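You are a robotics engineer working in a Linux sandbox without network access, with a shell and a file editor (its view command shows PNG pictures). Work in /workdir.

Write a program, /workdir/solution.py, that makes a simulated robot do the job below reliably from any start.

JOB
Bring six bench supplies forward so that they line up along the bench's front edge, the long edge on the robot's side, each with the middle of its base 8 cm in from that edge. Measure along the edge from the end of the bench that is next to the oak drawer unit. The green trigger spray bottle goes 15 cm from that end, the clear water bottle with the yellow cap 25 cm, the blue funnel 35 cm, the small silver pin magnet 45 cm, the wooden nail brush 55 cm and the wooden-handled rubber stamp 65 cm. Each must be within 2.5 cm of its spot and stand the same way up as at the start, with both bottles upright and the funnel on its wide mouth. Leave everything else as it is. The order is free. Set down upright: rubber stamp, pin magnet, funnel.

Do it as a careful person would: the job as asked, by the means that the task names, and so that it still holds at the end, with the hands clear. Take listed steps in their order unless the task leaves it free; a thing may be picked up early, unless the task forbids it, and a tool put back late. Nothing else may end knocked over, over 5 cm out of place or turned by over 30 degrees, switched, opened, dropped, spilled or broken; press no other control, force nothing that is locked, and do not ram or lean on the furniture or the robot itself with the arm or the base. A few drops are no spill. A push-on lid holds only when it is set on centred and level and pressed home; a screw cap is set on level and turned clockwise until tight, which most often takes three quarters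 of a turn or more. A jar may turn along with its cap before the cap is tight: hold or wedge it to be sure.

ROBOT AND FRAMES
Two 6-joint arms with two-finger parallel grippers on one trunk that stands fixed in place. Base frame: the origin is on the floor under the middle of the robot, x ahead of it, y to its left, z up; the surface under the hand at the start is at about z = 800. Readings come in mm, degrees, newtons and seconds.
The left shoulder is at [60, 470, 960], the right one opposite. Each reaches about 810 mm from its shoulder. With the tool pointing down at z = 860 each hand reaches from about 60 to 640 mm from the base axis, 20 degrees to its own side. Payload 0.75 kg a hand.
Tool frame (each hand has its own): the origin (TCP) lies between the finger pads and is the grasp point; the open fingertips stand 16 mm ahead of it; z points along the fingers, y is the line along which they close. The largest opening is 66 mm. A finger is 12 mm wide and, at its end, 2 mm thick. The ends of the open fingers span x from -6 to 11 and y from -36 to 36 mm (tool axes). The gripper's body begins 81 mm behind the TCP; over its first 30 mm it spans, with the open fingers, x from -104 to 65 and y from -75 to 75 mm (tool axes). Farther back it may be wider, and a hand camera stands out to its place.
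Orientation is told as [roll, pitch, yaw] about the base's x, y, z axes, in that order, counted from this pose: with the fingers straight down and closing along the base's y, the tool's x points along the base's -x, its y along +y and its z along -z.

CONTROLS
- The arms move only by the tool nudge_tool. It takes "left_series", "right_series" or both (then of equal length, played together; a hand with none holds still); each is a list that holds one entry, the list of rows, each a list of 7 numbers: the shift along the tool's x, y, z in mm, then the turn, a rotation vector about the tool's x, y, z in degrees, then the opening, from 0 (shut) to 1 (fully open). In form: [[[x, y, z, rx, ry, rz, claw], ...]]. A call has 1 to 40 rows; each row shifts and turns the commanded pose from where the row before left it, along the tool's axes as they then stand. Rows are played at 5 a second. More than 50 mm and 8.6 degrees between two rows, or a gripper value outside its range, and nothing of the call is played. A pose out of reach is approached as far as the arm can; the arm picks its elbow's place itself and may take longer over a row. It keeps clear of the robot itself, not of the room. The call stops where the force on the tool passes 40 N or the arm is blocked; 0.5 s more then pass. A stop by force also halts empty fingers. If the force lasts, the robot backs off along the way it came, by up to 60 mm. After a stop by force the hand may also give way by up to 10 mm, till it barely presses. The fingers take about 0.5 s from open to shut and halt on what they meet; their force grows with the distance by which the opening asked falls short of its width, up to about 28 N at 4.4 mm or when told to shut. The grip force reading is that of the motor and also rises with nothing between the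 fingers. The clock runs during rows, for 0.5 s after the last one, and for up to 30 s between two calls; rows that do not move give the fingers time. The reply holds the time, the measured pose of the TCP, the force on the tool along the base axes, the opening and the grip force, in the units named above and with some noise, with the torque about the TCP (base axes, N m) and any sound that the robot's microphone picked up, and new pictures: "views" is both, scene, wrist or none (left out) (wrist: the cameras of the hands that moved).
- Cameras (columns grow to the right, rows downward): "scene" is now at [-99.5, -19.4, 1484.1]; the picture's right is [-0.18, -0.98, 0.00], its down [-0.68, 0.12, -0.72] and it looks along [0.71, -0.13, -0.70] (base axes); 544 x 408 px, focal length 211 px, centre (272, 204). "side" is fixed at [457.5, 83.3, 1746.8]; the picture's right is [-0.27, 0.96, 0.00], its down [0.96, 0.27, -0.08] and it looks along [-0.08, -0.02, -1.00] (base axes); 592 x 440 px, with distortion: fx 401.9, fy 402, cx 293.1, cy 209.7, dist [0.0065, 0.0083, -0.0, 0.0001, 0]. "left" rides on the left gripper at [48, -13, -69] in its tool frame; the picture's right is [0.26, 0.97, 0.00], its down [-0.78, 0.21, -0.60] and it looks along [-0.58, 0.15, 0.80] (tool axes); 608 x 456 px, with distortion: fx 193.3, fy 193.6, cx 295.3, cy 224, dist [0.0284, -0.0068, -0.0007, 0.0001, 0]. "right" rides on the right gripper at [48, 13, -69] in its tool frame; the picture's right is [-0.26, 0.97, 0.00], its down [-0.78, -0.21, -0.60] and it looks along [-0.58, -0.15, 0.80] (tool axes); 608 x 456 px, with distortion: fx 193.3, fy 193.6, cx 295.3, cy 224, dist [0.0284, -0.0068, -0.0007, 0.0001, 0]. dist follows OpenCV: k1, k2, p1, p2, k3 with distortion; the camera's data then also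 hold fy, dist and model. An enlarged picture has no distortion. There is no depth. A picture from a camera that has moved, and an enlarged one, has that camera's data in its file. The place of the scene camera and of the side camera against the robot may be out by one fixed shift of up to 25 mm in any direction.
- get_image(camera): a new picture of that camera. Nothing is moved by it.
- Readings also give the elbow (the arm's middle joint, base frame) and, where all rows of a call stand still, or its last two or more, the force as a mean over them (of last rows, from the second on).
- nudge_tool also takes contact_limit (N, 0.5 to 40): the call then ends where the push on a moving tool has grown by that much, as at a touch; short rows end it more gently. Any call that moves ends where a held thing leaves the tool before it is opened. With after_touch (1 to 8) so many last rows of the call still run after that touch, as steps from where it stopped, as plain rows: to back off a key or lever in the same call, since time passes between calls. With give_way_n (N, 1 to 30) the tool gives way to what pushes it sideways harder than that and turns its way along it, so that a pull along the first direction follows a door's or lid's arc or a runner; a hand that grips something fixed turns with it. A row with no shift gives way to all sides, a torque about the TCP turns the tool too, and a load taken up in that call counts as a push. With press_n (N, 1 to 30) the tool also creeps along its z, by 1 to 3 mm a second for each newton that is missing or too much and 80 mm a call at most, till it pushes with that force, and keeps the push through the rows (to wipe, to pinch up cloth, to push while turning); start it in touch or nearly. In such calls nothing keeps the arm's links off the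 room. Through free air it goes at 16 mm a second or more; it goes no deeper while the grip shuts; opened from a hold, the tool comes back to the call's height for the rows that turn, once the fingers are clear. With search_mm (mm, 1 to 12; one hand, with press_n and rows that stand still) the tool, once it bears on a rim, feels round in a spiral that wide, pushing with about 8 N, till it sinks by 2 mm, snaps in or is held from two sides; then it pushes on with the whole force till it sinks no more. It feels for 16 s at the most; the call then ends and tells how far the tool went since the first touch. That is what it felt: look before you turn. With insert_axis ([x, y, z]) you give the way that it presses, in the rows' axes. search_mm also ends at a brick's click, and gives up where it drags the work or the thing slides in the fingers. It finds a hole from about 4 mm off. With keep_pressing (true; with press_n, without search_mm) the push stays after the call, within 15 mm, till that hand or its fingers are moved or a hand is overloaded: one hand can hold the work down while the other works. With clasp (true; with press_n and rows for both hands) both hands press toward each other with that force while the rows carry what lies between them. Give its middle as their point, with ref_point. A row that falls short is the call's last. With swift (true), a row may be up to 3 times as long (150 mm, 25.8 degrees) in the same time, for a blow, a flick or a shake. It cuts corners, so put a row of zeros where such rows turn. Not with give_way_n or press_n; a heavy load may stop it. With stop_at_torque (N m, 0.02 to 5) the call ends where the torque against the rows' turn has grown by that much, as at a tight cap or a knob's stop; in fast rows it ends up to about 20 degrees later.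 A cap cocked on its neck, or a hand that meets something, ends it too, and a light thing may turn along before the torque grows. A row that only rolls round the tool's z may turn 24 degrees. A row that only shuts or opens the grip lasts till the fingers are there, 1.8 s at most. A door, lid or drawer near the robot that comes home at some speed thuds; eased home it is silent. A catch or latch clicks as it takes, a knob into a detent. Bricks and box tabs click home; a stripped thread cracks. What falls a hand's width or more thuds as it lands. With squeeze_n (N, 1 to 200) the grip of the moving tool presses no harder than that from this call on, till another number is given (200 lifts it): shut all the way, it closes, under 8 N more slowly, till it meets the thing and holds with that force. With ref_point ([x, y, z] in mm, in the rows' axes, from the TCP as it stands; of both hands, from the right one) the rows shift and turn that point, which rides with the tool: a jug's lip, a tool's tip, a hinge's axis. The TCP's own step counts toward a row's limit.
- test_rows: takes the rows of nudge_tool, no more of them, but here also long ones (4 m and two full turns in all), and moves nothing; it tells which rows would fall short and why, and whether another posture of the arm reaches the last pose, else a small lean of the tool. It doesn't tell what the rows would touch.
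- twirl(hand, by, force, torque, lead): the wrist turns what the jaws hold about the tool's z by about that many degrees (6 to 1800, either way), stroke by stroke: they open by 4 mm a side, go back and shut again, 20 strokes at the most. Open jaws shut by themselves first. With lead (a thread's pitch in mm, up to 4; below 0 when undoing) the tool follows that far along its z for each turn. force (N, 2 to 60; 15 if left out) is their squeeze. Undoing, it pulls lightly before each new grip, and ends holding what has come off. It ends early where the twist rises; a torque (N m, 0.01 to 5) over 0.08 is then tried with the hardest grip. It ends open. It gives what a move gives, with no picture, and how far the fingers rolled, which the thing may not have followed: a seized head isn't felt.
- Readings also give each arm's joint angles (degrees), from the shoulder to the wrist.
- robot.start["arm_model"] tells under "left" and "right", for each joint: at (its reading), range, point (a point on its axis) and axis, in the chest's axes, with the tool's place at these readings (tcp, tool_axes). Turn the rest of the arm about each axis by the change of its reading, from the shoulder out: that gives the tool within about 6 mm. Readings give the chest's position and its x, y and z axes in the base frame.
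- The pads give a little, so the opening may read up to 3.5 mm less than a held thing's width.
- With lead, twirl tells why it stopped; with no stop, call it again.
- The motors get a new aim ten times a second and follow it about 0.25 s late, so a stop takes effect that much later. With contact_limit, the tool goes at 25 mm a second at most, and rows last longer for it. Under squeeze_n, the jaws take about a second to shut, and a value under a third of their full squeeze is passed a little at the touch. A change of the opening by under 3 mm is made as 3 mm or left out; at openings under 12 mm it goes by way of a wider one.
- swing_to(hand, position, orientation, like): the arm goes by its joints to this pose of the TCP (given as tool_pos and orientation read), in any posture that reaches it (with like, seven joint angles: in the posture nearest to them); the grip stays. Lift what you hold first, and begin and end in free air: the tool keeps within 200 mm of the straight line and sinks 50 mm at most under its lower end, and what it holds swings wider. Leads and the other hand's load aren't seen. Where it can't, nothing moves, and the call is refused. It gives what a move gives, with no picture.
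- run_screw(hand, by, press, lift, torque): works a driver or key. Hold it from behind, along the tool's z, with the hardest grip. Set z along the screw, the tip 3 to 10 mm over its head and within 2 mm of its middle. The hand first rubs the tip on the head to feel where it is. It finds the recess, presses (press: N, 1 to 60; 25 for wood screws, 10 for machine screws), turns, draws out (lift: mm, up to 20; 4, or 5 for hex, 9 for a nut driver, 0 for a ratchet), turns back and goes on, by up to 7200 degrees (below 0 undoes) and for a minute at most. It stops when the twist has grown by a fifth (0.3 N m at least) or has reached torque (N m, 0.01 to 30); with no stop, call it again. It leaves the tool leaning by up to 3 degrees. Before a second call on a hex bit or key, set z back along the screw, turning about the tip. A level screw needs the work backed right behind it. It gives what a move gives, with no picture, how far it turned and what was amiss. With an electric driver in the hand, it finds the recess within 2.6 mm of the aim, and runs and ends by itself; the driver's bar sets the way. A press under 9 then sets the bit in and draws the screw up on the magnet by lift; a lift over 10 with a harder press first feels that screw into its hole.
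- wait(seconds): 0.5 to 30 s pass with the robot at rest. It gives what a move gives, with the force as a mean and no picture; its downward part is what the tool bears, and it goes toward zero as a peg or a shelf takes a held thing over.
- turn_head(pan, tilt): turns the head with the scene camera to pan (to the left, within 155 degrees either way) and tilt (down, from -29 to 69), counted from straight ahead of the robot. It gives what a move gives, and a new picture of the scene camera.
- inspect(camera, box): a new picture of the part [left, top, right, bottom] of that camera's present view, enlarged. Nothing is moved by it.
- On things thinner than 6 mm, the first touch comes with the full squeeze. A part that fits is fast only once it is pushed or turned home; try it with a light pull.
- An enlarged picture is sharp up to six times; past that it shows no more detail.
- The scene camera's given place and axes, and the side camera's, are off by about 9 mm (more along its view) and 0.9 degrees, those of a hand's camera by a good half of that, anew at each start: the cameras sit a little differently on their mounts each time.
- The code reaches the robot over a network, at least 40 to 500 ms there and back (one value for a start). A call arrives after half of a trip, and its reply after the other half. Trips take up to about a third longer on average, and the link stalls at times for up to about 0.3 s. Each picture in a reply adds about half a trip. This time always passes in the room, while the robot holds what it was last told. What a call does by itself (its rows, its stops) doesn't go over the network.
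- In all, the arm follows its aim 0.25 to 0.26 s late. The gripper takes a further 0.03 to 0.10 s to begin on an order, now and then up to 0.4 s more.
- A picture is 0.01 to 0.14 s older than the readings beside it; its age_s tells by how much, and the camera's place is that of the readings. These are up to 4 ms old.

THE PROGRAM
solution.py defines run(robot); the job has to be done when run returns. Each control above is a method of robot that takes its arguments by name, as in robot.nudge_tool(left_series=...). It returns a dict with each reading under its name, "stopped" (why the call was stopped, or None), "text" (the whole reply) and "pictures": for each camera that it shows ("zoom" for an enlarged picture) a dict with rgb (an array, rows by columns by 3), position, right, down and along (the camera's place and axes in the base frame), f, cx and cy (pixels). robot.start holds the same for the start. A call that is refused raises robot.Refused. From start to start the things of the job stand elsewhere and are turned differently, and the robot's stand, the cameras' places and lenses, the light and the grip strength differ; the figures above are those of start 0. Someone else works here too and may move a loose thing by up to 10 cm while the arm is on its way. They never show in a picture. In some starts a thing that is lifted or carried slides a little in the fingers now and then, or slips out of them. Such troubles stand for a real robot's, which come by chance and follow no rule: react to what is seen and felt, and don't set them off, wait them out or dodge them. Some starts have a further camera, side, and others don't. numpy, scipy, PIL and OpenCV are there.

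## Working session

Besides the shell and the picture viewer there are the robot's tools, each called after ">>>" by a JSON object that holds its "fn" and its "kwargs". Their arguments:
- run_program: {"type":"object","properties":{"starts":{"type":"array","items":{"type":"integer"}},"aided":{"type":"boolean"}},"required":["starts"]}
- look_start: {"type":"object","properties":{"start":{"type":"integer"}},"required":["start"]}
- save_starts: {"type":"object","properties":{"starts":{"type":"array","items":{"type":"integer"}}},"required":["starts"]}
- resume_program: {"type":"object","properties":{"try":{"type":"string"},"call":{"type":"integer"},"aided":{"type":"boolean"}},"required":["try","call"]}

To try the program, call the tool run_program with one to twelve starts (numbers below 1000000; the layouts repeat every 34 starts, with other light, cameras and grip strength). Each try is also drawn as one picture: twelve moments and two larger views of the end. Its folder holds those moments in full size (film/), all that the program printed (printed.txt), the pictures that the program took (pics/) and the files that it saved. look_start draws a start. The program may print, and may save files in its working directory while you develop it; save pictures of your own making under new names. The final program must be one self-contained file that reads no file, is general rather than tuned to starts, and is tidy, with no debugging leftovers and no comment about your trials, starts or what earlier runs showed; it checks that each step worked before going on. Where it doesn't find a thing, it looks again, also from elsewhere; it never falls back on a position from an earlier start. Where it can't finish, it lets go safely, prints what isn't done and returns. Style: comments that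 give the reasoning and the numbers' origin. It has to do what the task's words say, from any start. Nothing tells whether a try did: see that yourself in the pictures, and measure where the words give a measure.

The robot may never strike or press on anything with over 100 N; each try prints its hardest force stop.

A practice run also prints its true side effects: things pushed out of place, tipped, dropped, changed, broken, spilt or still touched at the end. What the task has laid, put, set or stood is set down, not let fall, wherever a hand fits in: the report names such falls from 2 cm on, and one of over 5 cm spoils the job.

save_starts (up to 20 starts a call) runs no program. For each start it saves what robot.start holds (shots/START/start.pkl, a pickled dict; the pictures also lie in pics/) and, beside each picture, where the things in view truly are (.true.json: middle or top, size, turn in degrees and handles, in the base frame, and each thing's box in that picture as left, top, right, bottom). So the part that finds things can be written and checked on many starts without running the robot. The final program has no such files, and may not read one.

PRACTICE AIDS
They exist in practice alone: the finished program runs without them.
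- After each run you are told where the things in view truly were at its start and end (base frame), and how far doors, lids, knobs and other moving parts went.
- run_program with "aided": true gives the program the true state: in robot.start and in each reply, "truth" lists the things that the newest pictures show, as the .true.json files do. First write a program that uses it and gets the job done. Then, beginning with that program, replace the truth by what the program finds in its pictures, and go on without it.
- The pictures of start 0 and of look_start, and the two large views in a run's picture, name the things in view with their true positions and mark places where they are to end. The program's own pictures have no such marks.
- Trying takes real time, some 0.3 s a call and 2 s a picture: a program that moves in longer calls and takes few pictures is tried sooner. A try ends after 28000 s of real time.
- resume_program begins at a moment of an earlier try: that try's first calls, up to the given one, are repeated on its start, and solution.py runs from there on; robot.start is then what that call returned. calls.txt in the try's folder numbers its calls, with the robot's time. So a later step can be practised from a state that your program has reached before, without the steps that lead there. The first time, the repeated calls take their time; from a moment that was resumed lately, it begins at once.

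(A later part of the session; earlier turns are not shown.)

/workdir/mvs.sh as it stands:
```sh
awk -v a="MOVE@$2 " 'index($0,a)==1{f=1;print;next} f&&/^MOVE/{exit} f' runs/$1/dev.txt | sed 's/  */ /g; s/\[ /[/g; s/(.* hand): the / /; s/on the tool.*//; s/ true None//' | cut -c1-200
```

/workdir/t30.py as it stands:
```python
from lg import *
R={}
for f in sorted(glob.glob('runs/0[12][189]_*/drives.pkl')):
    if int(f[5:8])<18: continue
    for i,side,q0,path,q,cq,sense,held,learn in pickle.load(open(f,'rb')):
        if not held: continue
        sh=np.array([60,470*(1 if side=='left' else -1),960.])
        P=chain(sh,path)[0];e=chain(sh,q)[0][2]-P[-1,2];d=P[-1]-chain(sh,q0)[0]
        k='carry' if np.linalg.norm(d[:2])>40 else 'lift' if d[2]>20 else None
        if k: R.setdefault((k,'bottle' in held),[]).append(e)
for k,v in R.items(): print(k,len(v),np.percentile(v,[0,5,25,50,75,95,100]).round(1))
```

```bash
cd /workdir && grep -E 'MOVE|survey|down@|gripped' runs/025_start3085/dev.txt | sed 's/  */ /g; s/\[ /[/g' | cut -c1-200; sed -i "s#runs/0\[12\]\[189\]_\*#runs/'+__import__('sys').argv[1]+'_*#" t30.py; python3 t30.py 025; python3 t32.py 025
```

```text
survey@23 spray [314 211] water [281 342] funne [381 481] rubbe [327 639] nail [174 445] pin m [200 678] clutter 285
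MOVE@31 t56 nail brush left [451.4 41.7 825. -90. 20. ] -> [356.3 146. 839. -90. 20. ] cost 0.4
 gripped w 35.2 miss [-0.2 -2.7 -0. ]
 down@59 z -0.3 calls 3
survey@68 spray [314 211] water [281 342] funne [381 481] rubbe [327 639] nail [83 547] pin m [200 678] clutter 285
MOVE@68 t110 pin magnet left [474.5 275.2 828. -90. 0. ] -> [357.5 49. 842. -90. 0. ] cost 1.6
 gripped w 13.2 miss [1.7 -0.2 1. ]
 down@93 z 0.1 calls 2
survey@102 spray [314 211] water [281 342] funne [381 481] rubbe [327 639] nail [83 547] pin m [81 453] clutter 285
MOVE@102 t163 water bottle right [560.2 -59.8 1007. 20. 50. ] -> [360.1 -159. 1042. 20. 50. ] cost 1.8
 gripped w 28.8 miss [-1.6 -0.1 -1.2]
 down@129 z 1.4 calls 2
survey@138 spray [314 211] water [84 236] funne [381 481] rubbe [327 639] nail [83 547] pin m [81 453] clutter 285
MOVE@138 t217 funnel left [657.8 81. 900. -50. 50. ] -> [358.7 -48. 914. -90. 50. ] cost 3.0
 gripped w 16.1 miss [-0.4 -2.1 2.5]
 down@166 z -0.8 calls 3
survey@175 spray [314 211] water [84 236] funne [80 355] rubbe [327 639] nail [83 547] pin m [81 453] clutter 285
MOVE@175 t272 rubber stamp left [601.8 238.3 860. -80. 30. ] -> [355.1 246. 874. -80. 30. ] cost 2.3
 gripped w 26.6 miss [-0.5 -0.6 -0.7]
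 down@203 z 3.5 calls 3
survey@212 spray [314 211] water [84 236] funne [80 355] rubbe [82 648] nail [83 547] pin m [81 453] clutter 285
MOVE@212 t330 spray bottle right [594.4 -190.4 1008. 70. 50. ] -> [361.3 -259. 1043. 10. 50. ] cost 3.6
 gripped w 23.8 miss [-0.5 -0.6 -0.4]
 down@242 z 1.4 calls 2
survey@251 spray [82 147] water [85 236] funne [80 355] rubbe [82 648] nail [83 547] pin m [81 453] clutter 349
('carry', False) 28 [-6.2 -5.7 -5.  -3.5 -2.3 -1.2 -0.3]
('lift', True) 15 [-13.8 -11.7  -6.4  -5.1  -0.2   0.9   1.3]
('carry', True) 14 [-8.3 -7.8 -5.3 -4.9 -3.3 -1.5 -0.1]
j0 load0 sg-1 n178 mean 0.09 sd 0.28 L 0.14 R -0.09
j0 load0 sg1 n107 mean -0.05 sd 0.29 L -0.00 R -0.11
j1 load0 sg-1 n161 mean 1.85 sd 0.74 fit [2.61 0.1 ] res 0.38 bins 0.5:1.6 0.6:1.8 0.7:1.9 0.8:2.3 0.9:2.4 1.0:2.9 1.1:3.2
j1 load0 sg1 n188 mean 0.22 sd 0.22 fit [ 0.94 -0.62] res 0.15 bins 0.6:-0.1 0.7:0.0 0.8:0.2 0.9:0.2 1.0:0.3 1.1:0.5
j1 load1 sg-1 n20 mean 2.87 sd 0.69 fit [2.56 0.91] res 0.49 bins 0.5:2.0 0.6:2.3 0.7:2.8 0.8:2.6 0.9:3.4 1.0:3.9
j2 load0 sg-1 n197 mean 0.84 sd 0.28 fit [0.31 0.6 ] res 0.28 bins 0.5:0.9 0.6:0.7 0.7:0.8 0.8:0.9 0.9:0.9
j2 load0 sg1 n105 mean -0.06 sd 0.27 fit [-0.1   0.02] res 0.26 bins 0.5:0.0 0.6:-0.1 0.7:0.1 0.8:-0.0 0.9:-0.1
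j2 load1 sg-1 n17 mean 1.10 sd 0.26 fit [-0.52  1.53] res 0.26 bins 0.7:1.2 0.8:1.1 0.9:1.1
j2 load1 sg1 n12 mean 0.22 sd 0.20 fit [ 0.33 -0.02] res 0.20 bins 0.7:0.2 0.8:0.2
j3 load0 sg-1 n103 mean 0.05 sd 0.59 L 0.07 R -0.14
j3 load0 sg1 n130 mean 0.03 sd 0.65 L -0.02 R 0.13
j4 load0 sg-1 n176 mean 0.28 sd 0.27 L 0.26 R 0.32
j4 load0 sg1 n157 mean -0.17 sd 0.26 L -0.14 R -0.23
j5 load0 sg-1 n139 mean 0.10 sd 0.53 L 0.17 R -0.06
j5 load0 sg1 n126 mean -0.07 sd 0.44 L -0.08 R 0.01/workdir/t32.py:27: RuntimeWarning: Mean of empty slice.
  else: s+=' L %.2f R %.2f'%(a[a[:,7]==1,6].mean(),a[a[:,7]==0,6].mean())
numpy/_core/_methods.py:144: RuntimeWarning: invalid value encountered in scalar divide
  ret = ret.dtype.type(ret / rcount)
```

```bash
cd /workdir && cat src/p3.py
```

```text
# ------------------------------------------------------------------ planning
# Costs are near 0 for a roomy, easy move, near 1 for a tight one and NEVER for a collision.

NEVER = 100.0
BACK_OFF = 80.0         # a grip is approached and left along the fingers, from this far
TILTS, HEADINGS = np.arange(0, 81, 10.0), np.arange(-180, 180, 10.0)
SWINGS = wrap(HEADINGS - HEADINGS[:, None])     # from each heading to each other one

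# The hand as boxes (x from, to, half width, z from, to) in the tool's axes.  They share out the
# span that the robot's description gives, as the pictures of the hand show it.
HAND_BOXES = np.array([(-45, 45, 75, -125, -62), (-108, -40, 28, -150, -78), (33, 65, 32, -100, -53),
                       (-40, 40, 45, -230, -125)], float)
FINGER_BOXES = np.array([(-6, 11, 8, -5, 16), (-14, 18, 21, -30, -5), (-27, 28, 40, -62, -30)], float)
FOREARM_RADIUS = 48.0
PLATFORM = (175.0, 905.0)       # the robot's own deck ends at this x and z


def spot_of(bench, kind):
    return bench.place(np.array([EDGE_IN, kind.along + kind.give, 0.0]))


def boxes_of(opening):
    return np.vstack([HAND_BOXES, FINGER_BOXES + [0, 0, opening / 2, 0, 0]])


def hand_gap(poses, boxes, points):
    """The distance between points and the hand's boxes, for each pose."""
    gap = np.full(len(poses), np.inf)
    if len(points):
        R = axes_of(poses).astype(np.float32)
        x, y, z = np.moveaxis(flip(R) @ points.T.astype(np.float32) - flip(R) @ poses[:, :3, None].astype(np.float32), 1, 0)
        for x0, x1, half, z0, z1 in boxes.tolist():
            out = np.maximum(np.maximum(x0 - x, x - x1), 0) ** 2 + np.maximum(abs(y) - half, 0) ** 2
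            gap = np.minimum(gap, (out + np.maximum(np.maximum(z0 - z, z - z1), 0) ** 2).min(1))
    return np.sqrt(gap)


def tightness(gap, touch=4.0, roomy=35.0):
    return np.where(gap < touch, NEVER, 3 * ramp(gap, roomy, touch) ** 2)


def strain(arm, poses):
    """The cost of postures that are stretched, near a singularity, or near the bench or the deck."""
    q, stretch = arm.joints(poses, 1)
    # (value, from where it costs, where it is ruled out): the arm is straight at 606 mm, the
    # joints end at 70, 126 and 175 degrees, and a straight wrist cannot be steered.
    limits = [(stretch, 530, 598), (stretch, 260, 170), (q[:, 1], 60, 68), (abs(q[:, 3]), 35, 150),
              (q[:, 4], 35, 15), (q[:, 4], 100, 120), (abs(q[:, 5]), 90, 160)]
    R = axes_of(poses)
    corners = np.array([(x, side * half, z) for x0, x1, half, z0, z1 in HAND_BOXES
                        for x in (x0, x1) for side in (-1, 1) for z in (z0, z1)])
    x, _, z = np.moveaxis(R @ corners.T + poses[:, :3, None], 1, 0)
    limits += [(z.min(1) - TOP, 30, 8), (np.maximum(x - PLATFORM[0], z - PLATFORM[1]).min(1), 35, 8)]
    shares = np.array([ramp(*limit) for limit in limits])
    return np.where(shares.max(0) < 1, 3 * (shares ** 3).sum(0), NEVER)


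def hauling(arm, kind, start, end):
    """The cost of drawing a bottle in from one reach of the wrist to another.

    From far out it is rather swung round at the same reach, and turned inward by the wrist.
    """
    return kind.heavy * 14 * ramp(start, arm.lifts_to - 15, arm.lifts_to + 15) ** 2 * ramp(start - end, 0, 8)


def crowding(arm, poses, opening, points, roomy=35.0):
    """The cost of the hand or the forearm being near points."""
    gap = hand_gap(poses, boxes_of(opening), points)
    high = points[points[:, 2] > TOP + 90]      # the forearm never comes lower than this
    if len(high):
        joints = chain(arm.shoulder, joints_for(arm.shoulder, poses[:, :3], axes_of(poses))[0])[2]
        along = np.linspace(joints[:, 2], joints[:, 3], 8)
        gap = np.minimum(gap, cKDTree(high).query(along, distance_upper_bound=100)[0].min(0) - FOREARM_RADIUS - 5)
    return tightness(gap, 4, roomy)


def backed_off(poses, distance):
    """Poses drawn back along the fingers, and up if those lie flat."""
    way = -axes_of(poses)[..., 2] + UP * ramp(poses[..., 4:], 30, 70) * 0.4
    return poses + np.concatenate([way * distance, 0 * way[..., :2]], -1)


def on_approach(cost, poses):
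    """The worst of a cost on the last stretch to each pose."""
    return np.max([cost(backed_off(poses, distance)) for distance in (0, BACK_OFF / 2, BACK_OFF)], 0)


def all_grips(kind, place):
    """Every pose that has the gripped part of a thing at a place, by tilt and heading."""
    tilt, heading = np.meshgrid(TILTS, HEADINGS, indexing="ij")
    return np.c_[np.tile(place + UP * kind.height, (tilt.size, 1)), heading.ravel(), tilt.ravel()]


def askew(thing, heading):
    """By how much closing fingers turn a flat thing into line with them."""
    return wrap(2 * (heading - thing.yaw)) / 2 if thing.kind.flat else 0 * heading


def route(arm, start, end, cost, bend):
    """The best of many smooth curves between two poses, as (cost, poses).

    Their two control points scatter by bend, in polar terms; shorter curves are tried first.
    """
    t = np.linspace(0, 1, 28)[:, None]
    chance = np.random.default_rng(0)
    pulls = chance.normal(size=(2, 300, 1, 5)) * bend * np.linspace(0, 1, 300)[:, None, None]
    pulls[..., 2] = abs(pulls[..., 2])
    a, b = polar(arm.shoulder, np.array([start, end]))
    curves = from_polar(arm.shoulder, a + (b - a) * t + 3 * t * (1 - t) * ((1 - t) * pulls[0] + t * pulls[1]))
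    detours = np.linalg.norm(np.diff(curves, axis=1), axis=2).sum(1) / 500
    ends = cost(np.array([start, end])).max()
    best = NEVER, curves[0]
    for batch in np.argsort(detours).reshape(-1, 10):
        # A look at a few poses of each curve rules out most of them.
        costs = cost(curves[batch, 4::6].reshape(-1, 5)).reshape(len(batch), -1)
        batch = batch[detours[batch] + costs.max(1).clip(ends) + costs.mean(1) < best[0] - 0.1]
        if not len(batch):
            continue
        costs = cost(curves[batch].reshape(-1, 5)).reshape(len(batch), -1)
        totals = detours[batch] + costs.max(1) + costs.mean(1)
        if totals.min() < best[0]:
            best = totals.min(), curves[batch[totals.argmin()]]
    return best


def free_route(arm, start, end, opening, points):
    """A way for the empty hand.  It keeps above the bottles where it can: things may be moved."""
    def cost(poses):
        low = ramp(poses[:, 2], TOP + 290, TOP + 150)
        return strain(arm, poses) + crowding(arm, poses, opening, points, 60) + 2 * low
    return route(arm, start, end, cost, np.array([18, 120, 200, 20, 10]))


def carrying_route(arm, start, end, thing, points, clutter):
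    """A way for a thing that is gripped at the start, as low over the bench as can be."""
    load = (thin(thing.points, 20) - start[:3]) @ axes_of(start)
    trees = cKDTree(points), cKDTree(clutter)
    farthest = polar(arm.shoulder, np.array([start, end]))[:, 1].max()

    def cost(poses):
        carried = load @ flip(axes_of(poses)) + poses[:, None, :3]
        gap, stray = (tree.query(carried, distance_upper_bound=45)[0].min(1) for tree in trees)
        return (strain(arm, poses) + hauling(arm, thing.kind, polar(arm.shoulder, poses)[:, 1], farthest)
                + crowding(arm, poses, 30, points) + tightness(gap, 6, 45) + tightness(stray, 6, 30).clip(0, 4))

    # A bottle that starts and ends far out keeps its reach on the way.
    held_out = thing.kind.heavy and polar(arm.shoulder, np.array([start, end]))[:, 1].min() > arm.lifts_to - 10
    bend = np.array([25, 0 if held_out else 180, 0, 35, 0])
    best = NEVER, None
    for height, risk in ((thing.kind.clearance, 0), (115, 14), (265, 22)):      # over nothing, small things, all
        if best[0] > risk:
            rise = np.linspace(10, height, 8)[:, None] * np.eye(5)[2]
            total, way = route(arm, start + rise[-1], end + rise[-1], cost, bend)
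            total += risk + cost(np.vstack([start + rise, end + rise])).max() / 2
            best = (total, way) if total < min(best[0], NEVER / 2) else best
    return best


class Site:
    """The costs of having a thing in the fingers at one place, by arm, tilt and heading."""

    def __init__(self, arms, thing, clutter, as_it_stands, failed=()):
        self.arms, self.thing, self.poses = arms, thing, all_grips(thing.kind, thing.p)
        own = 0.5 * ((self.poses[:, 4] - 25) / 40) ** 2       # a little tilt shows the camera more
        if as_it_stands:
            # The grip has some five times the torque that it takes to turn a bottle on the bench.
            off = abs(askew(thing, self.poses[:, 3]))
            own += np.where(off > 26, NEVER, 1.5 * (off / 26) ** 2)
            own += tightness(hand_gap(self.poses, HAND_BOXES, thing.points), 3, 15)
        for grip in failed:     # what has not worked from one side is tried from another
            own += 2 * np.exp(-((self.poses - grip) ** 2).sum(1) / 25 ** 2)
        self.base = np.array([own + on_approach(lambda poses: strain(arm, poses), self.poses) for arm in arms])
        self.base += self.near(clutter).clip(0, 3)
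        self.known = {}

    def near(self, points):
        cost = np.zeros_like(self.base)
        close = points[np.linalg.norm(points[:, :2] - self.thing.p[:2], axis=1) < 330]
        for arm, row, possible in zip(self.arms, cost, self.base < NEVER):
            if possible.any() and len(close):
                row[possible] = on_approach(lambda poses: crowding(arm, poses, self.thing.kind.opening, close),
                                            self.poses[possible])
        return cost

    def among(self, others):
        """The costs as [arm, tilt, heading], and the cost of the thing itself standing here."""
        for other in others:
            if other not in self.known:
                self.known[other] = self.near(other.points), gap_between(self.thing.points, other.points)
        hand = self.base + sum(self.known[other][0] for other in others)
        gap = min([np.inf] + [self.known[other][1] for other in others])
        return hand.reshape(len(self.arms), len(TILTS), -1), float(tightness(gap, 8, 16))


def pairings(arms, kind, take, start, put, end):
    """The costs of a move between two places as [arm, tilt, first heading, last heading].

    A thing has to keep its tilt to stay upright, so only the heading changes on the way.
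    """
    costs = take[..., None] + put[..., None, :] + (SWINGS / 120) ** 2
    for arm, row in zip(arms, costs if kind.heavy else ()):
        a, b = (polar(arm.shoulder, all_grips(kind, place))[:, 1].reshape(len(TILTS), -1) for place in (start, end))
        row += hauling(arm, kind, a[..., None], b[..., None, :])
    return costs


Move = collections.namedtuple("Move", "cost arm thing place grip way_in way_over")


class Planner:
    """Chooses the next move, with the moves after it in mind."""

    DETOUR = 9.0        # the cost of setting a thing down on the way and gripping it anew

    def __init__(self, arms, bench, things, unfinished, clutter, failures):
        self.arms, self.bench, self.things, self.clutter = arms, bench, things, clutter
        self.unfinished = frozenset(unfinished)
        # Till its grip is chosen, a thing is taken to end with its long side across the row.
        self.ends = {thing: Body(spot_of(bench, thing.kind), bench.R, kind=thing.kind) for thing in unfinished}
        self.sites = {thing: (Site(arms, thing, clutter, True, failures[thing.kind]), Site(arms, end, clutter, False))
                      for thing, end in self.ends.items()}
        self.totals = {frozenset(): 0.0}

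    def others(self, thing, left):
        """The other things as they stand when only some are left to be moved."""
        return [other if other in left else self.ends.get(other, other) for other in self.things if other is not thing]

    def step(self, thing, left):
        """The cost of moving this thing next and then the rest of those left, in their best order."""
        (take, _), (put, spot) = (site.among(self.others(thing, left)) for site in self.sites[thing])
        own = min((take.min(2) + put.min(2)).min() + spot, take.min() + self.DETOUR)
        rest = left - {thing}
        if rest not in self.totals:
            self.totals[rest] = min(self.step(other, rest) for other in rest)
        return own + self.totals[rest]

    def next_move(self):
        moves = []
        for thing in sorted(self.unfinished, key=lambda thing: self.step(thing, self.unfinished)):
            later = self.totals[self.unfinished - {thing}]
            if all(self.step(thing, self.unfinished) + 1 < total for total, _ in moves):
                move = self.move_to(thing, self.sites[thing][1])
                moves += [(move.cost + later, move)] if move else []
        # Rather than force a tight move, a thing is set aside; it costs a move more.
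        for thing in sorted(self.unfinished, key=lambda thing: self.step(thing, self.unfinished)):
            later = self.totals[self.unfinished - {thing}] + self.DETOUR
            if all(later + 1 < total for total, _ in moves):
                move = self.move_aside(thing)
                moves += [(move.cost + later, move)] if move else []
        return min(moves, key=lambda entry: entry[0])[1] if moves else None

    def move_to(self, thing, site):
        """The best way to bring a thing to a site, or None."""
        others = self.others(thing, self.unfinished)
        points, neighbours = cloud(others), cloud(others + self.others(thing, frozenset()))
        take, put = self.sites[thing][0].among(others)[0], site.among(others)[0]
        # The room that the thing has at the site, now and in the end, for each turn that it may get.
        tree, standing = cKDTree(points), cKDTree(neighbours)
        turned = thing.kind.skin @ flip(about(2, HEADINGS)) + site.thing.p
        room = (tightness(tree.query(turned, distance_upper_bound=50)[0].min(1), 8, 16)
                + tightness(standing.query(turned, distance_upper_bound=50)[0].min(1), 8, 45).clip(0, 4) / 2)
        room = np.max([np.roll(room, steps) for steps in range(-2, 3)], 0)      # it may turn by 20 degrees more
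        yaws = (thing.yaw + askew(thing, HEADINGS))[:, None] + SWINGS
        costs = (pairings(self.arms, thing.kind, take, thing.p, put, site.thing.p)
                 + room[np.round((yaws + 180) / 10).astype(int) % len(HEADINGS)])
        best = None
        choices = costs.reshape(-1, len(HEADINGS) ** 2)
        for choice in np.argsort(choices.min(1))[:4]:
            cost = choices[choice].min()
            if cost >= (best.cost - 1.5 if best else NEVER):
                break
            arm, tilt = self.arms[choice // len(TILTS)], TILTS[choice % len(TILTS)]
            first, last = divmod(choices[choice].argmin(), len(HEADINGS))
            lift = UP * thing.kind.height
            grip = np.r_[thing.p + lift, HEADINGS[first], tilt]
            release = np.r_[site.thing.p + lift, HEADINGS[first] + SWINGS[first, last], tilt]
            over, way_over = carrying_route(arm, grip, release, thing, points, self.clutter)
            if over < NEVER and (best is None or cost + over < best.cost):
                into, way_in = free_route(arm, arm.rest, backed_off(grip, BACK_OFF), thing.kind.opening, cloud(self.things))
                if into < NEVER:
                    best = Move(cost + over, arm, thing, site.thing.p, grip, way_in, way_over)
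        return best

    def move_aside(self, thing):
        """A move to a free place that blocks no spot and from which the thing's own is in reach."""
        others = self.others(thing, self.unfinished)
        taken = np.vstack([cloud(others + self.others(thing, frozenset())), self.clutter])[:, :2]
        places = self.bench.place(np.array([(x, y, 0.0) for x in range(80, 400, 35) for y in range(100, 800, 35)]))
        room = cKDTree(taken).query(places[:, :2])[0] - np.linalg.norm(thing.kind.skin[:, :2], axis=1).max()
        places = places[(room > 15) & (np.linalg.norm(places - thing.p, axis=1) > 60)]
        take, goal = self.sites[thing][0].among(others)[0], self.ends[thing].p
        put = self.sites[thing][1].base.reshape(take.shape)
        costs = []
        for place in places:
            here = np.array([strain(arm, all_grips(thing.kind, place)) for arm in self.arms]).reshape(take.shape)
            costs.append(pairings(self.arms, thing.kind, take, thing.p, here, place).min()
                         + pairings(self.arms, thing.kind, here, place, put, goal).min()
                         + (np.linalg.norm(place - thing.p) + np.linalg.norm(place - goal)) / 500)
        moves = [self.move_to(thing, Site(self.arms, Body(places[k], thing.R, kind=thing.kind), self.clutter, False))
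                 for k in np.argsort(costs)[:5] if costs[k] < NEVER]
        return min(filter(None, moves), key=lambda move: move.cost, default=None)
```

```bash
cd /workdir && bash mvs.sh 025_start3085 102; bash mvs.sh 025_start3082 $(grep 'MOVE.*spray' runs/025_start3082/dev.txt | head -1 | sed 's/MOVE@\([0-9]*\).*/\1/'); cat src/p0.py
```

```text
MOVE@102 t163 water bottle right [560.2 -59.8 1007. 20. 50. ] -> [360.1 -159. 1042. 20. 50. ] cost 1.8
 look@109 r d [-2.9 2. -1.7] [0.2 0.9 0.8] agree 0.9 0.8 0.8 0.9 0.9 - - target d[-0.3 0.4] cr0.81 
 settle 5.0: 4.1 -> 4.6 in 1
 settle 3.0: 4.4 -> 2.9 in 1
 look@113 r d [0.2 -0.8 0.4] [0.2 0.1 -0. ] agree 0.7 0.7 0.8 1.0 0.9 - - target d[-0.5 -0.3] cr0.77 
 settle 3.0: 3.4 -> 3.0 in 1
 settle 1.5: 2.4 -> 1.3 in 2
 look@118 r d [0.1 -0.3 -0. ] [0.1 0.2 0.1] agree - 0.6 0.7 0.9 0.9 - - target d[-0.1 -0. ] cr0.71 
 gripped w 28.8 miss [-1.6 -0.1 -1.2]
 look@121 r d [-0. 0.5 1.8] [-0.1 0. -0.1] agree - 0.7 1.0 0.9 - - held d[0.1 -0.2 -0.2] lean1.0 z38.5 w28.8
 settle 3.0: 3.5 -> 2.2 in 1
 look@126 r d [-3. -0.5 -3. ] [-0.2 0.7 0.3] agree 0.9 0.8 0.9 0.8 - - held d[0.5 -0.1 -0.4] lean1.4 z31.8 w28.8
 settle 2.0: 4.5 -> 1.1 in 1
 down@129 z 1.4 calls 2
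survey@138 spray [314 211] water [84 236] funne [381 481] rubbe [327 639] nail [83 547] pin m [81 453] clutter 285
MOVE@70 t106 spray bottle right [488.4 -126.3 1008. 90. 30. ] -> [372.9 -258.5 1043. 40. 30. ] cost 0.9
 settle 5.0: 5.0 -> 0.7 in 1
 look@78 r d [3.8 1.5 2.1] [1.1 -0.7 -0.1] agree 0.9 0.7 0.8 0.9 0.9 0.9 0.8 target d[-0.1 -0.3] cr0.66 
 look@80 r d [0.3 0.1 -0.2] [0. 0. 0.1] agree 0.9 0.7 0.8 0.7 - - 0.8 target d[0.2 -0.1] cr0.73 
 look@82 r d [-0.1 0.1 0.5] [-0.1 -0. 0.1] agree 1.0 0.7 0.8 - - - 0.8 target d[0.6 0.5] cr0.72 
 gripped w 23.7 miss [-1.1 -0.6 -1. ]
 look@85 r d [0.2 -0.1 -0.3] [0.1 0. 0.1] agree 1.0 0.7 - - - 0.8 held d[14.2 0.7 26.4] lean0.8 z5.4 w23.7
 down@88 z -3.2 calls 3
survey@100 spray [195 271] water [279 340] funne [379 479] rubbe [249 714] nail [275 453] pin m [82 453] clutter 311
"""Line up six bench supplies along the front edge of the bench.

The head camera maps the bench: outlines of simple solid models are fitted to enlarged
pictures.  The same fit, in a hand's own camera, tells where that hand truly is, which the
joint readings give only to some degrees.  A planner chooses the order, the hand and the lean of
each grip.  Every step is checked, and after every move the bench is mapped anew.

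Units are mm, degrees and N.  Rotation vectors inside fits are in radians.
"""
import collections
import contextlib
import itertools

import cv2
import numpy as np
from scipy.linalg import block_diag
from scipy.spatial import ConvexHull, cKDTree
from scipy.spatial.transform import Rotation

TOP = 800.0                     # the bench top; the map takes it as exact
UP = np.array([0.0, 0.0, 1.0])
EDGE_IN = 80.0                  # from the task: every base this far in from the front edge


class Trouble(Exception):
    """A step did not work; the hand has to let go, withdraw and look again."""


class Stopped(Trouble):
    """The robot has cut a move short."""


# ------------------------------------------------------------------ rotations

def about(axis, degrees):
    """Rotation matrices about the x, y or z axis (0, 1, 2), for an angle or an array of them."""
    a = np.radians(np.asarray(degrees, float))
    i, j = (axis + 1) % 3, (axis + 2) % 3
    R = np.zeros(a.shape + (3, 3))
    R[..., axis, axis] = 1
    R[..., i, i] = R[..., j, j] = np.cos(a)
    R[..., j, i], R[..., i, j] = np.sin(a), -np.sin(a)
    return R


def turn(vector):
    return Rotation.from_rotvec(vector).as_matrix()


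def vector_of(R):
    return Rotation.from_matrix(R).as_rotvec()


def flip(R):
    return np.swapaxes(R, -1, -2)


def wrap(degrees):
    return (degrees + 180) % 360 - 180


def ramp(x, zero, one):
    return np.clip((x - zero) / (one - zero), 0, 1)


def spread(mm, degrees):
    """Covariance of a pose from the deviations of its place and of its turn, per axis."""
    return np.diag(np.r_[np.ones(3) * mm, np.radians(np.ones(3) * degrees)] ** 2) + 1e-12 * np.eye(6)


# ------------------------------------------------------------------ the things
# Each thing is a list of (colour, points) whose convex hulls make up its solid, with the origin
# in the middle of its base.  The sizes were measured on enlarged pictures of the things.

def rings(*levels, n=24, power=2.0):
    """Level rings (z, radius[, radius along y[, middle's x]]); a higher power squares them."""
    t = np.arange(n) * 2 * np.pi / n
    k = (abs(np.cos(t)) ** power + abs(np.sin(t)) ** power) ** (-1 / power)
    points = []
    for z, rx, *more in levels:
        ry, x = (more + [0])[:2] if more else (rx, 0)
        points.append(np.c_[x + rx * k * np.cos(t), ry * k * np.sin(t), np.full(n, z)])
    return np.vstack(points)


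def slab(*corners):
    """A solid that is symmetric in y, from its corners (x, half width, z)."""
    return np.array([(x, side * w, z) for x, w, z in corners for side in (-1, 1)], float)


def thin(points, cell):
    return points[np.unique(np.round(points / cell), axis=0, return_index=True)[1]]


def skin(parts, cell=10.0):
    """Points about a cell apart on the surface of a solid, for judging clearances."""
    points = []
    for _, corners in parts:
        for triangle in corners[ConvexHull(corners).simplices]:
            n = int(np.ptp(triangle, axis=0).max() / (cell / 2)) + 1
            mix = np.array([(i, j, n - i - j) for i in range(n + 1) for j in range(n + 1 - i)]) / n
            points.append(mix @ triangle)
    return thin(np.vstack(points), cell)


class Kind:
    """What is known of one of the six things, and how it is gripped.

    parts: the solid; the first part is searched for by its colour, a part with none only hides.
    along: its spot, from the end of the bench.   give: how far beyond that it is aimed.
    period: the turn after which it looks the same.
    height, width: of the gripped place, on its axis.   flat: gripped on the faces across its y.
    least: the credit that a find needs, between what the thing and what look-alikes earn.
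    """

    def __init__(self, name, along, period, height, width, parts, give=0, flat=False, heavy=False, least=0.5):
        self.name, self.along, self.give, self.period = name, along, give, period
        self.height, self.width, self.parts = height, width, parts
        self.flat, self.heavy, self.least = flat, heavy, least
        self.skin = skin(parts)
        self.opening = min(width + 30, 62)      # 12 to 15 mm of play for each finger
        self.squeeze = 28 if heavy else 20      # a full bottle needs the whole grip force
        # A thing may slip.  A light one then has to fall as little as the arm's sag of up to 8 mm
        # allows; a bottle has to get clear of the fingers, or they would drag it over by its top.
        self.clearance = 35.0 if heavy else 14.0


# The spots are the task's, except that the funnel (115 mm across) and the water bottle (64 mm)
# would stand only 10 mm apart there: they and their neighbours give way by up to 6 of the 25 mm
# allowed.  The spray bottle is held by its head, well behind the trigger, and the magnet so high
# that the fingertips stay above its wider base.
KINDS = [
    Kind("spray bottle", along=150, give=-5, period=360, height=208, width=25, flat=True, heavy=True, parts=[
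        ("green", np.vstack([rings((0, 38, 24), (10, 40, 26), (80, 40, 26), n=32, power=2.5),
                             rings((100, 33, 23), (137, 14, 13))])),
        ("green", rings((137, 13), (163, 13), n=16)),
        ("orange", rings((163, 16.5), (181, 16.5))),
        ("orange", rings((181, 11), (196, 11), n=16)),
        ("white", slab((-45, 11, 204), (-45, 9, 226), (-12, 12, 195), (15, 12, 193), (24, 9, 224), (32, 12, 211))),
        ("white", slab((15, 12, 193), (32, 12, 211), (39, 11, 188), (33, 11, 184))),
        ("orange", slab((-59, 7.5, 208), (-59, 7.5, 223), (-45, 7.5, 208), (-45, 7.5, 223))),
        ("orange", slab((-47, 7, 178), (-40, 7, 178), (-44, 7, 201), (-35, 7, 201))),
        ("orange", slab((-47, 7, 178), (-40, 7, 178), (-44, 7, 157), (-40, 7, 157)))]),
    Kind("water bottle", along=250, give=-5, period=0, height=207, width=32, heavy=True, parts=[
        ("yellow", rings((198, 15.8), (215, 15.8), (217, 14))),
        ("clear", rings((0, 28), (14, 31.5), (128, 32.5), (158, 24), (198, 11))),
        (None, rings((196, 16.5), (198, 16.5)))]),
    Kind("funnel", along=350, give=6, period=360, height=100, width=15, parts=[
        ("blue", rings((0, 57.2), (5, 57.2), (71.5, 8.7), n=36)),
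        ("blue", rings((71.5, 8.7), (125, 5.9), n=16)),
        ("blue", rings((0, 16, 10, 61.5), (2, 16, 10, 61.5), n=12))]),
    Kind("rubber stamp", along=650, period=180, height=60, width=32, parts=[
        ("wood", rings((37.5, 7.8), (52.6, 14.1), (61.2, 16.2), (69.4, 14.2), (75, 9.5), (78, 3))),
        ("wood", rings((15, 7.8), (37.5, 7.8), n=16)),
        ("wood", rings((5, 31, 15.5), (15, 31, 15.5), n=48, power=14)),
        (None, rings((0, 29, 14), (5, 29, 14), n=16, power=14))]),
    Kind("nail brush", along=550, period=180, height=25, width=36, flat=True, least=0.72, parts=[
        ("wood", rings((16.3, 47.2, 18), (31.4, 47.2, 18), (34, 46, 15.7), n=48, power=6)),
        (None, rings((0, 41, 13), (16.3, 41, 13), n=16, power=6))]),
    Kind("pin magnet", along=450, give=3, period=0, height=28, width=15, least=0.6, parts=[
        ("steel", rings((3, 10.8), (4.5, 10.8), (8.5, 4.2))),
        ("steel", rings((22.5, 6.5), (24, 7.5), (26, 7.5))),
        (None, rings((0, 10), (3, 10))),        # its upright sides mirror the bench
        (None, rings((8.5, 4), (22.5, 4), n=12))]),
]

# The bench top, from its near corner by the drawer unit: x runs inward, y along the front edge.
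# It comes in squares along those two edges, so that a camera above it sees some of them whole.
BENCH = [("top", np.array([(x + i, y + j, 0.0) for i in (0, 160) for j in (0, 160)]))
         for x in range(0, 640, 160) for y in range(0, 960, 160) if x * y == 0]
PLATE = 36.0            # its thickness

# One finger in the tool's axes, y counted from its pad: the wedge at its end, whose straight edges
# were measured in the hand's camera, and the bulk behind it, which only hides things.
FINGER = [
    ("finger", np.array([(7.2, 0, 16), (-2.7, 0, 16), (27.4, 6.6, -55), (-27, 6.6, -55),
                         (17, 20.9, -31.9), (-12, 20.9, -31.9)])),
    (None, np.array([(x, y, z) for y, z in ((19, -27), (33, -31), (40, -45), (32, -62), (5, -62))
                     for x in (-22, 3 - 0.45 * z)]))]


class Body:
    """A solid, a camera or a hand at a pose in the map."""

    def __init__(self, p, R, parts=(), kind=None):
        self.p, self.R, self.kind = np.array(p, float), np.array(R, float), kind
        self.parts = kind.parts if kind else parts

    def copy(self):
        return Body(self.p, self.R, self.parts, self.kind)

    def place(self, points):
        return points @ self.R.T + self.p

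    def carry(self, rider):
        """A body that is given in this one's axes, in the map's."""
        return Body(self.place(rider.p), self.R @ rider.R, rider.parts, rider.kind)

    def own_axes(self, other):
        """A body of the map, in this one's axes."""
        return Body((other.p - self.p) @ self.R, self.R.T @ other.R, other.parts, other.kind)

    def offset_from(self, other):
        return np.r_[self.p - other.p, vector_of(self.R @ other.R.T)]

    @property
    def yaw(self):
        return np.degrees(np.arctan2(self.R[1, 0] - self.R[0, 1], self.R[0, 0] + self.R[1, 1]))

    @property
    def lean(self):
        return np.degrees(np.arccos(np.clip(self.R[2, 2], -1, 1)))

    @property
    def points(self):
        return self.place(self.kind.skin)


ORIGIN = Body(np.zeros(3), np.eye(3))


def fingers(opening):
    return [Body([0, side * opening / 2, 0], np.diag([1, side, 1]), FINGER) for side in (1, -1)]
```

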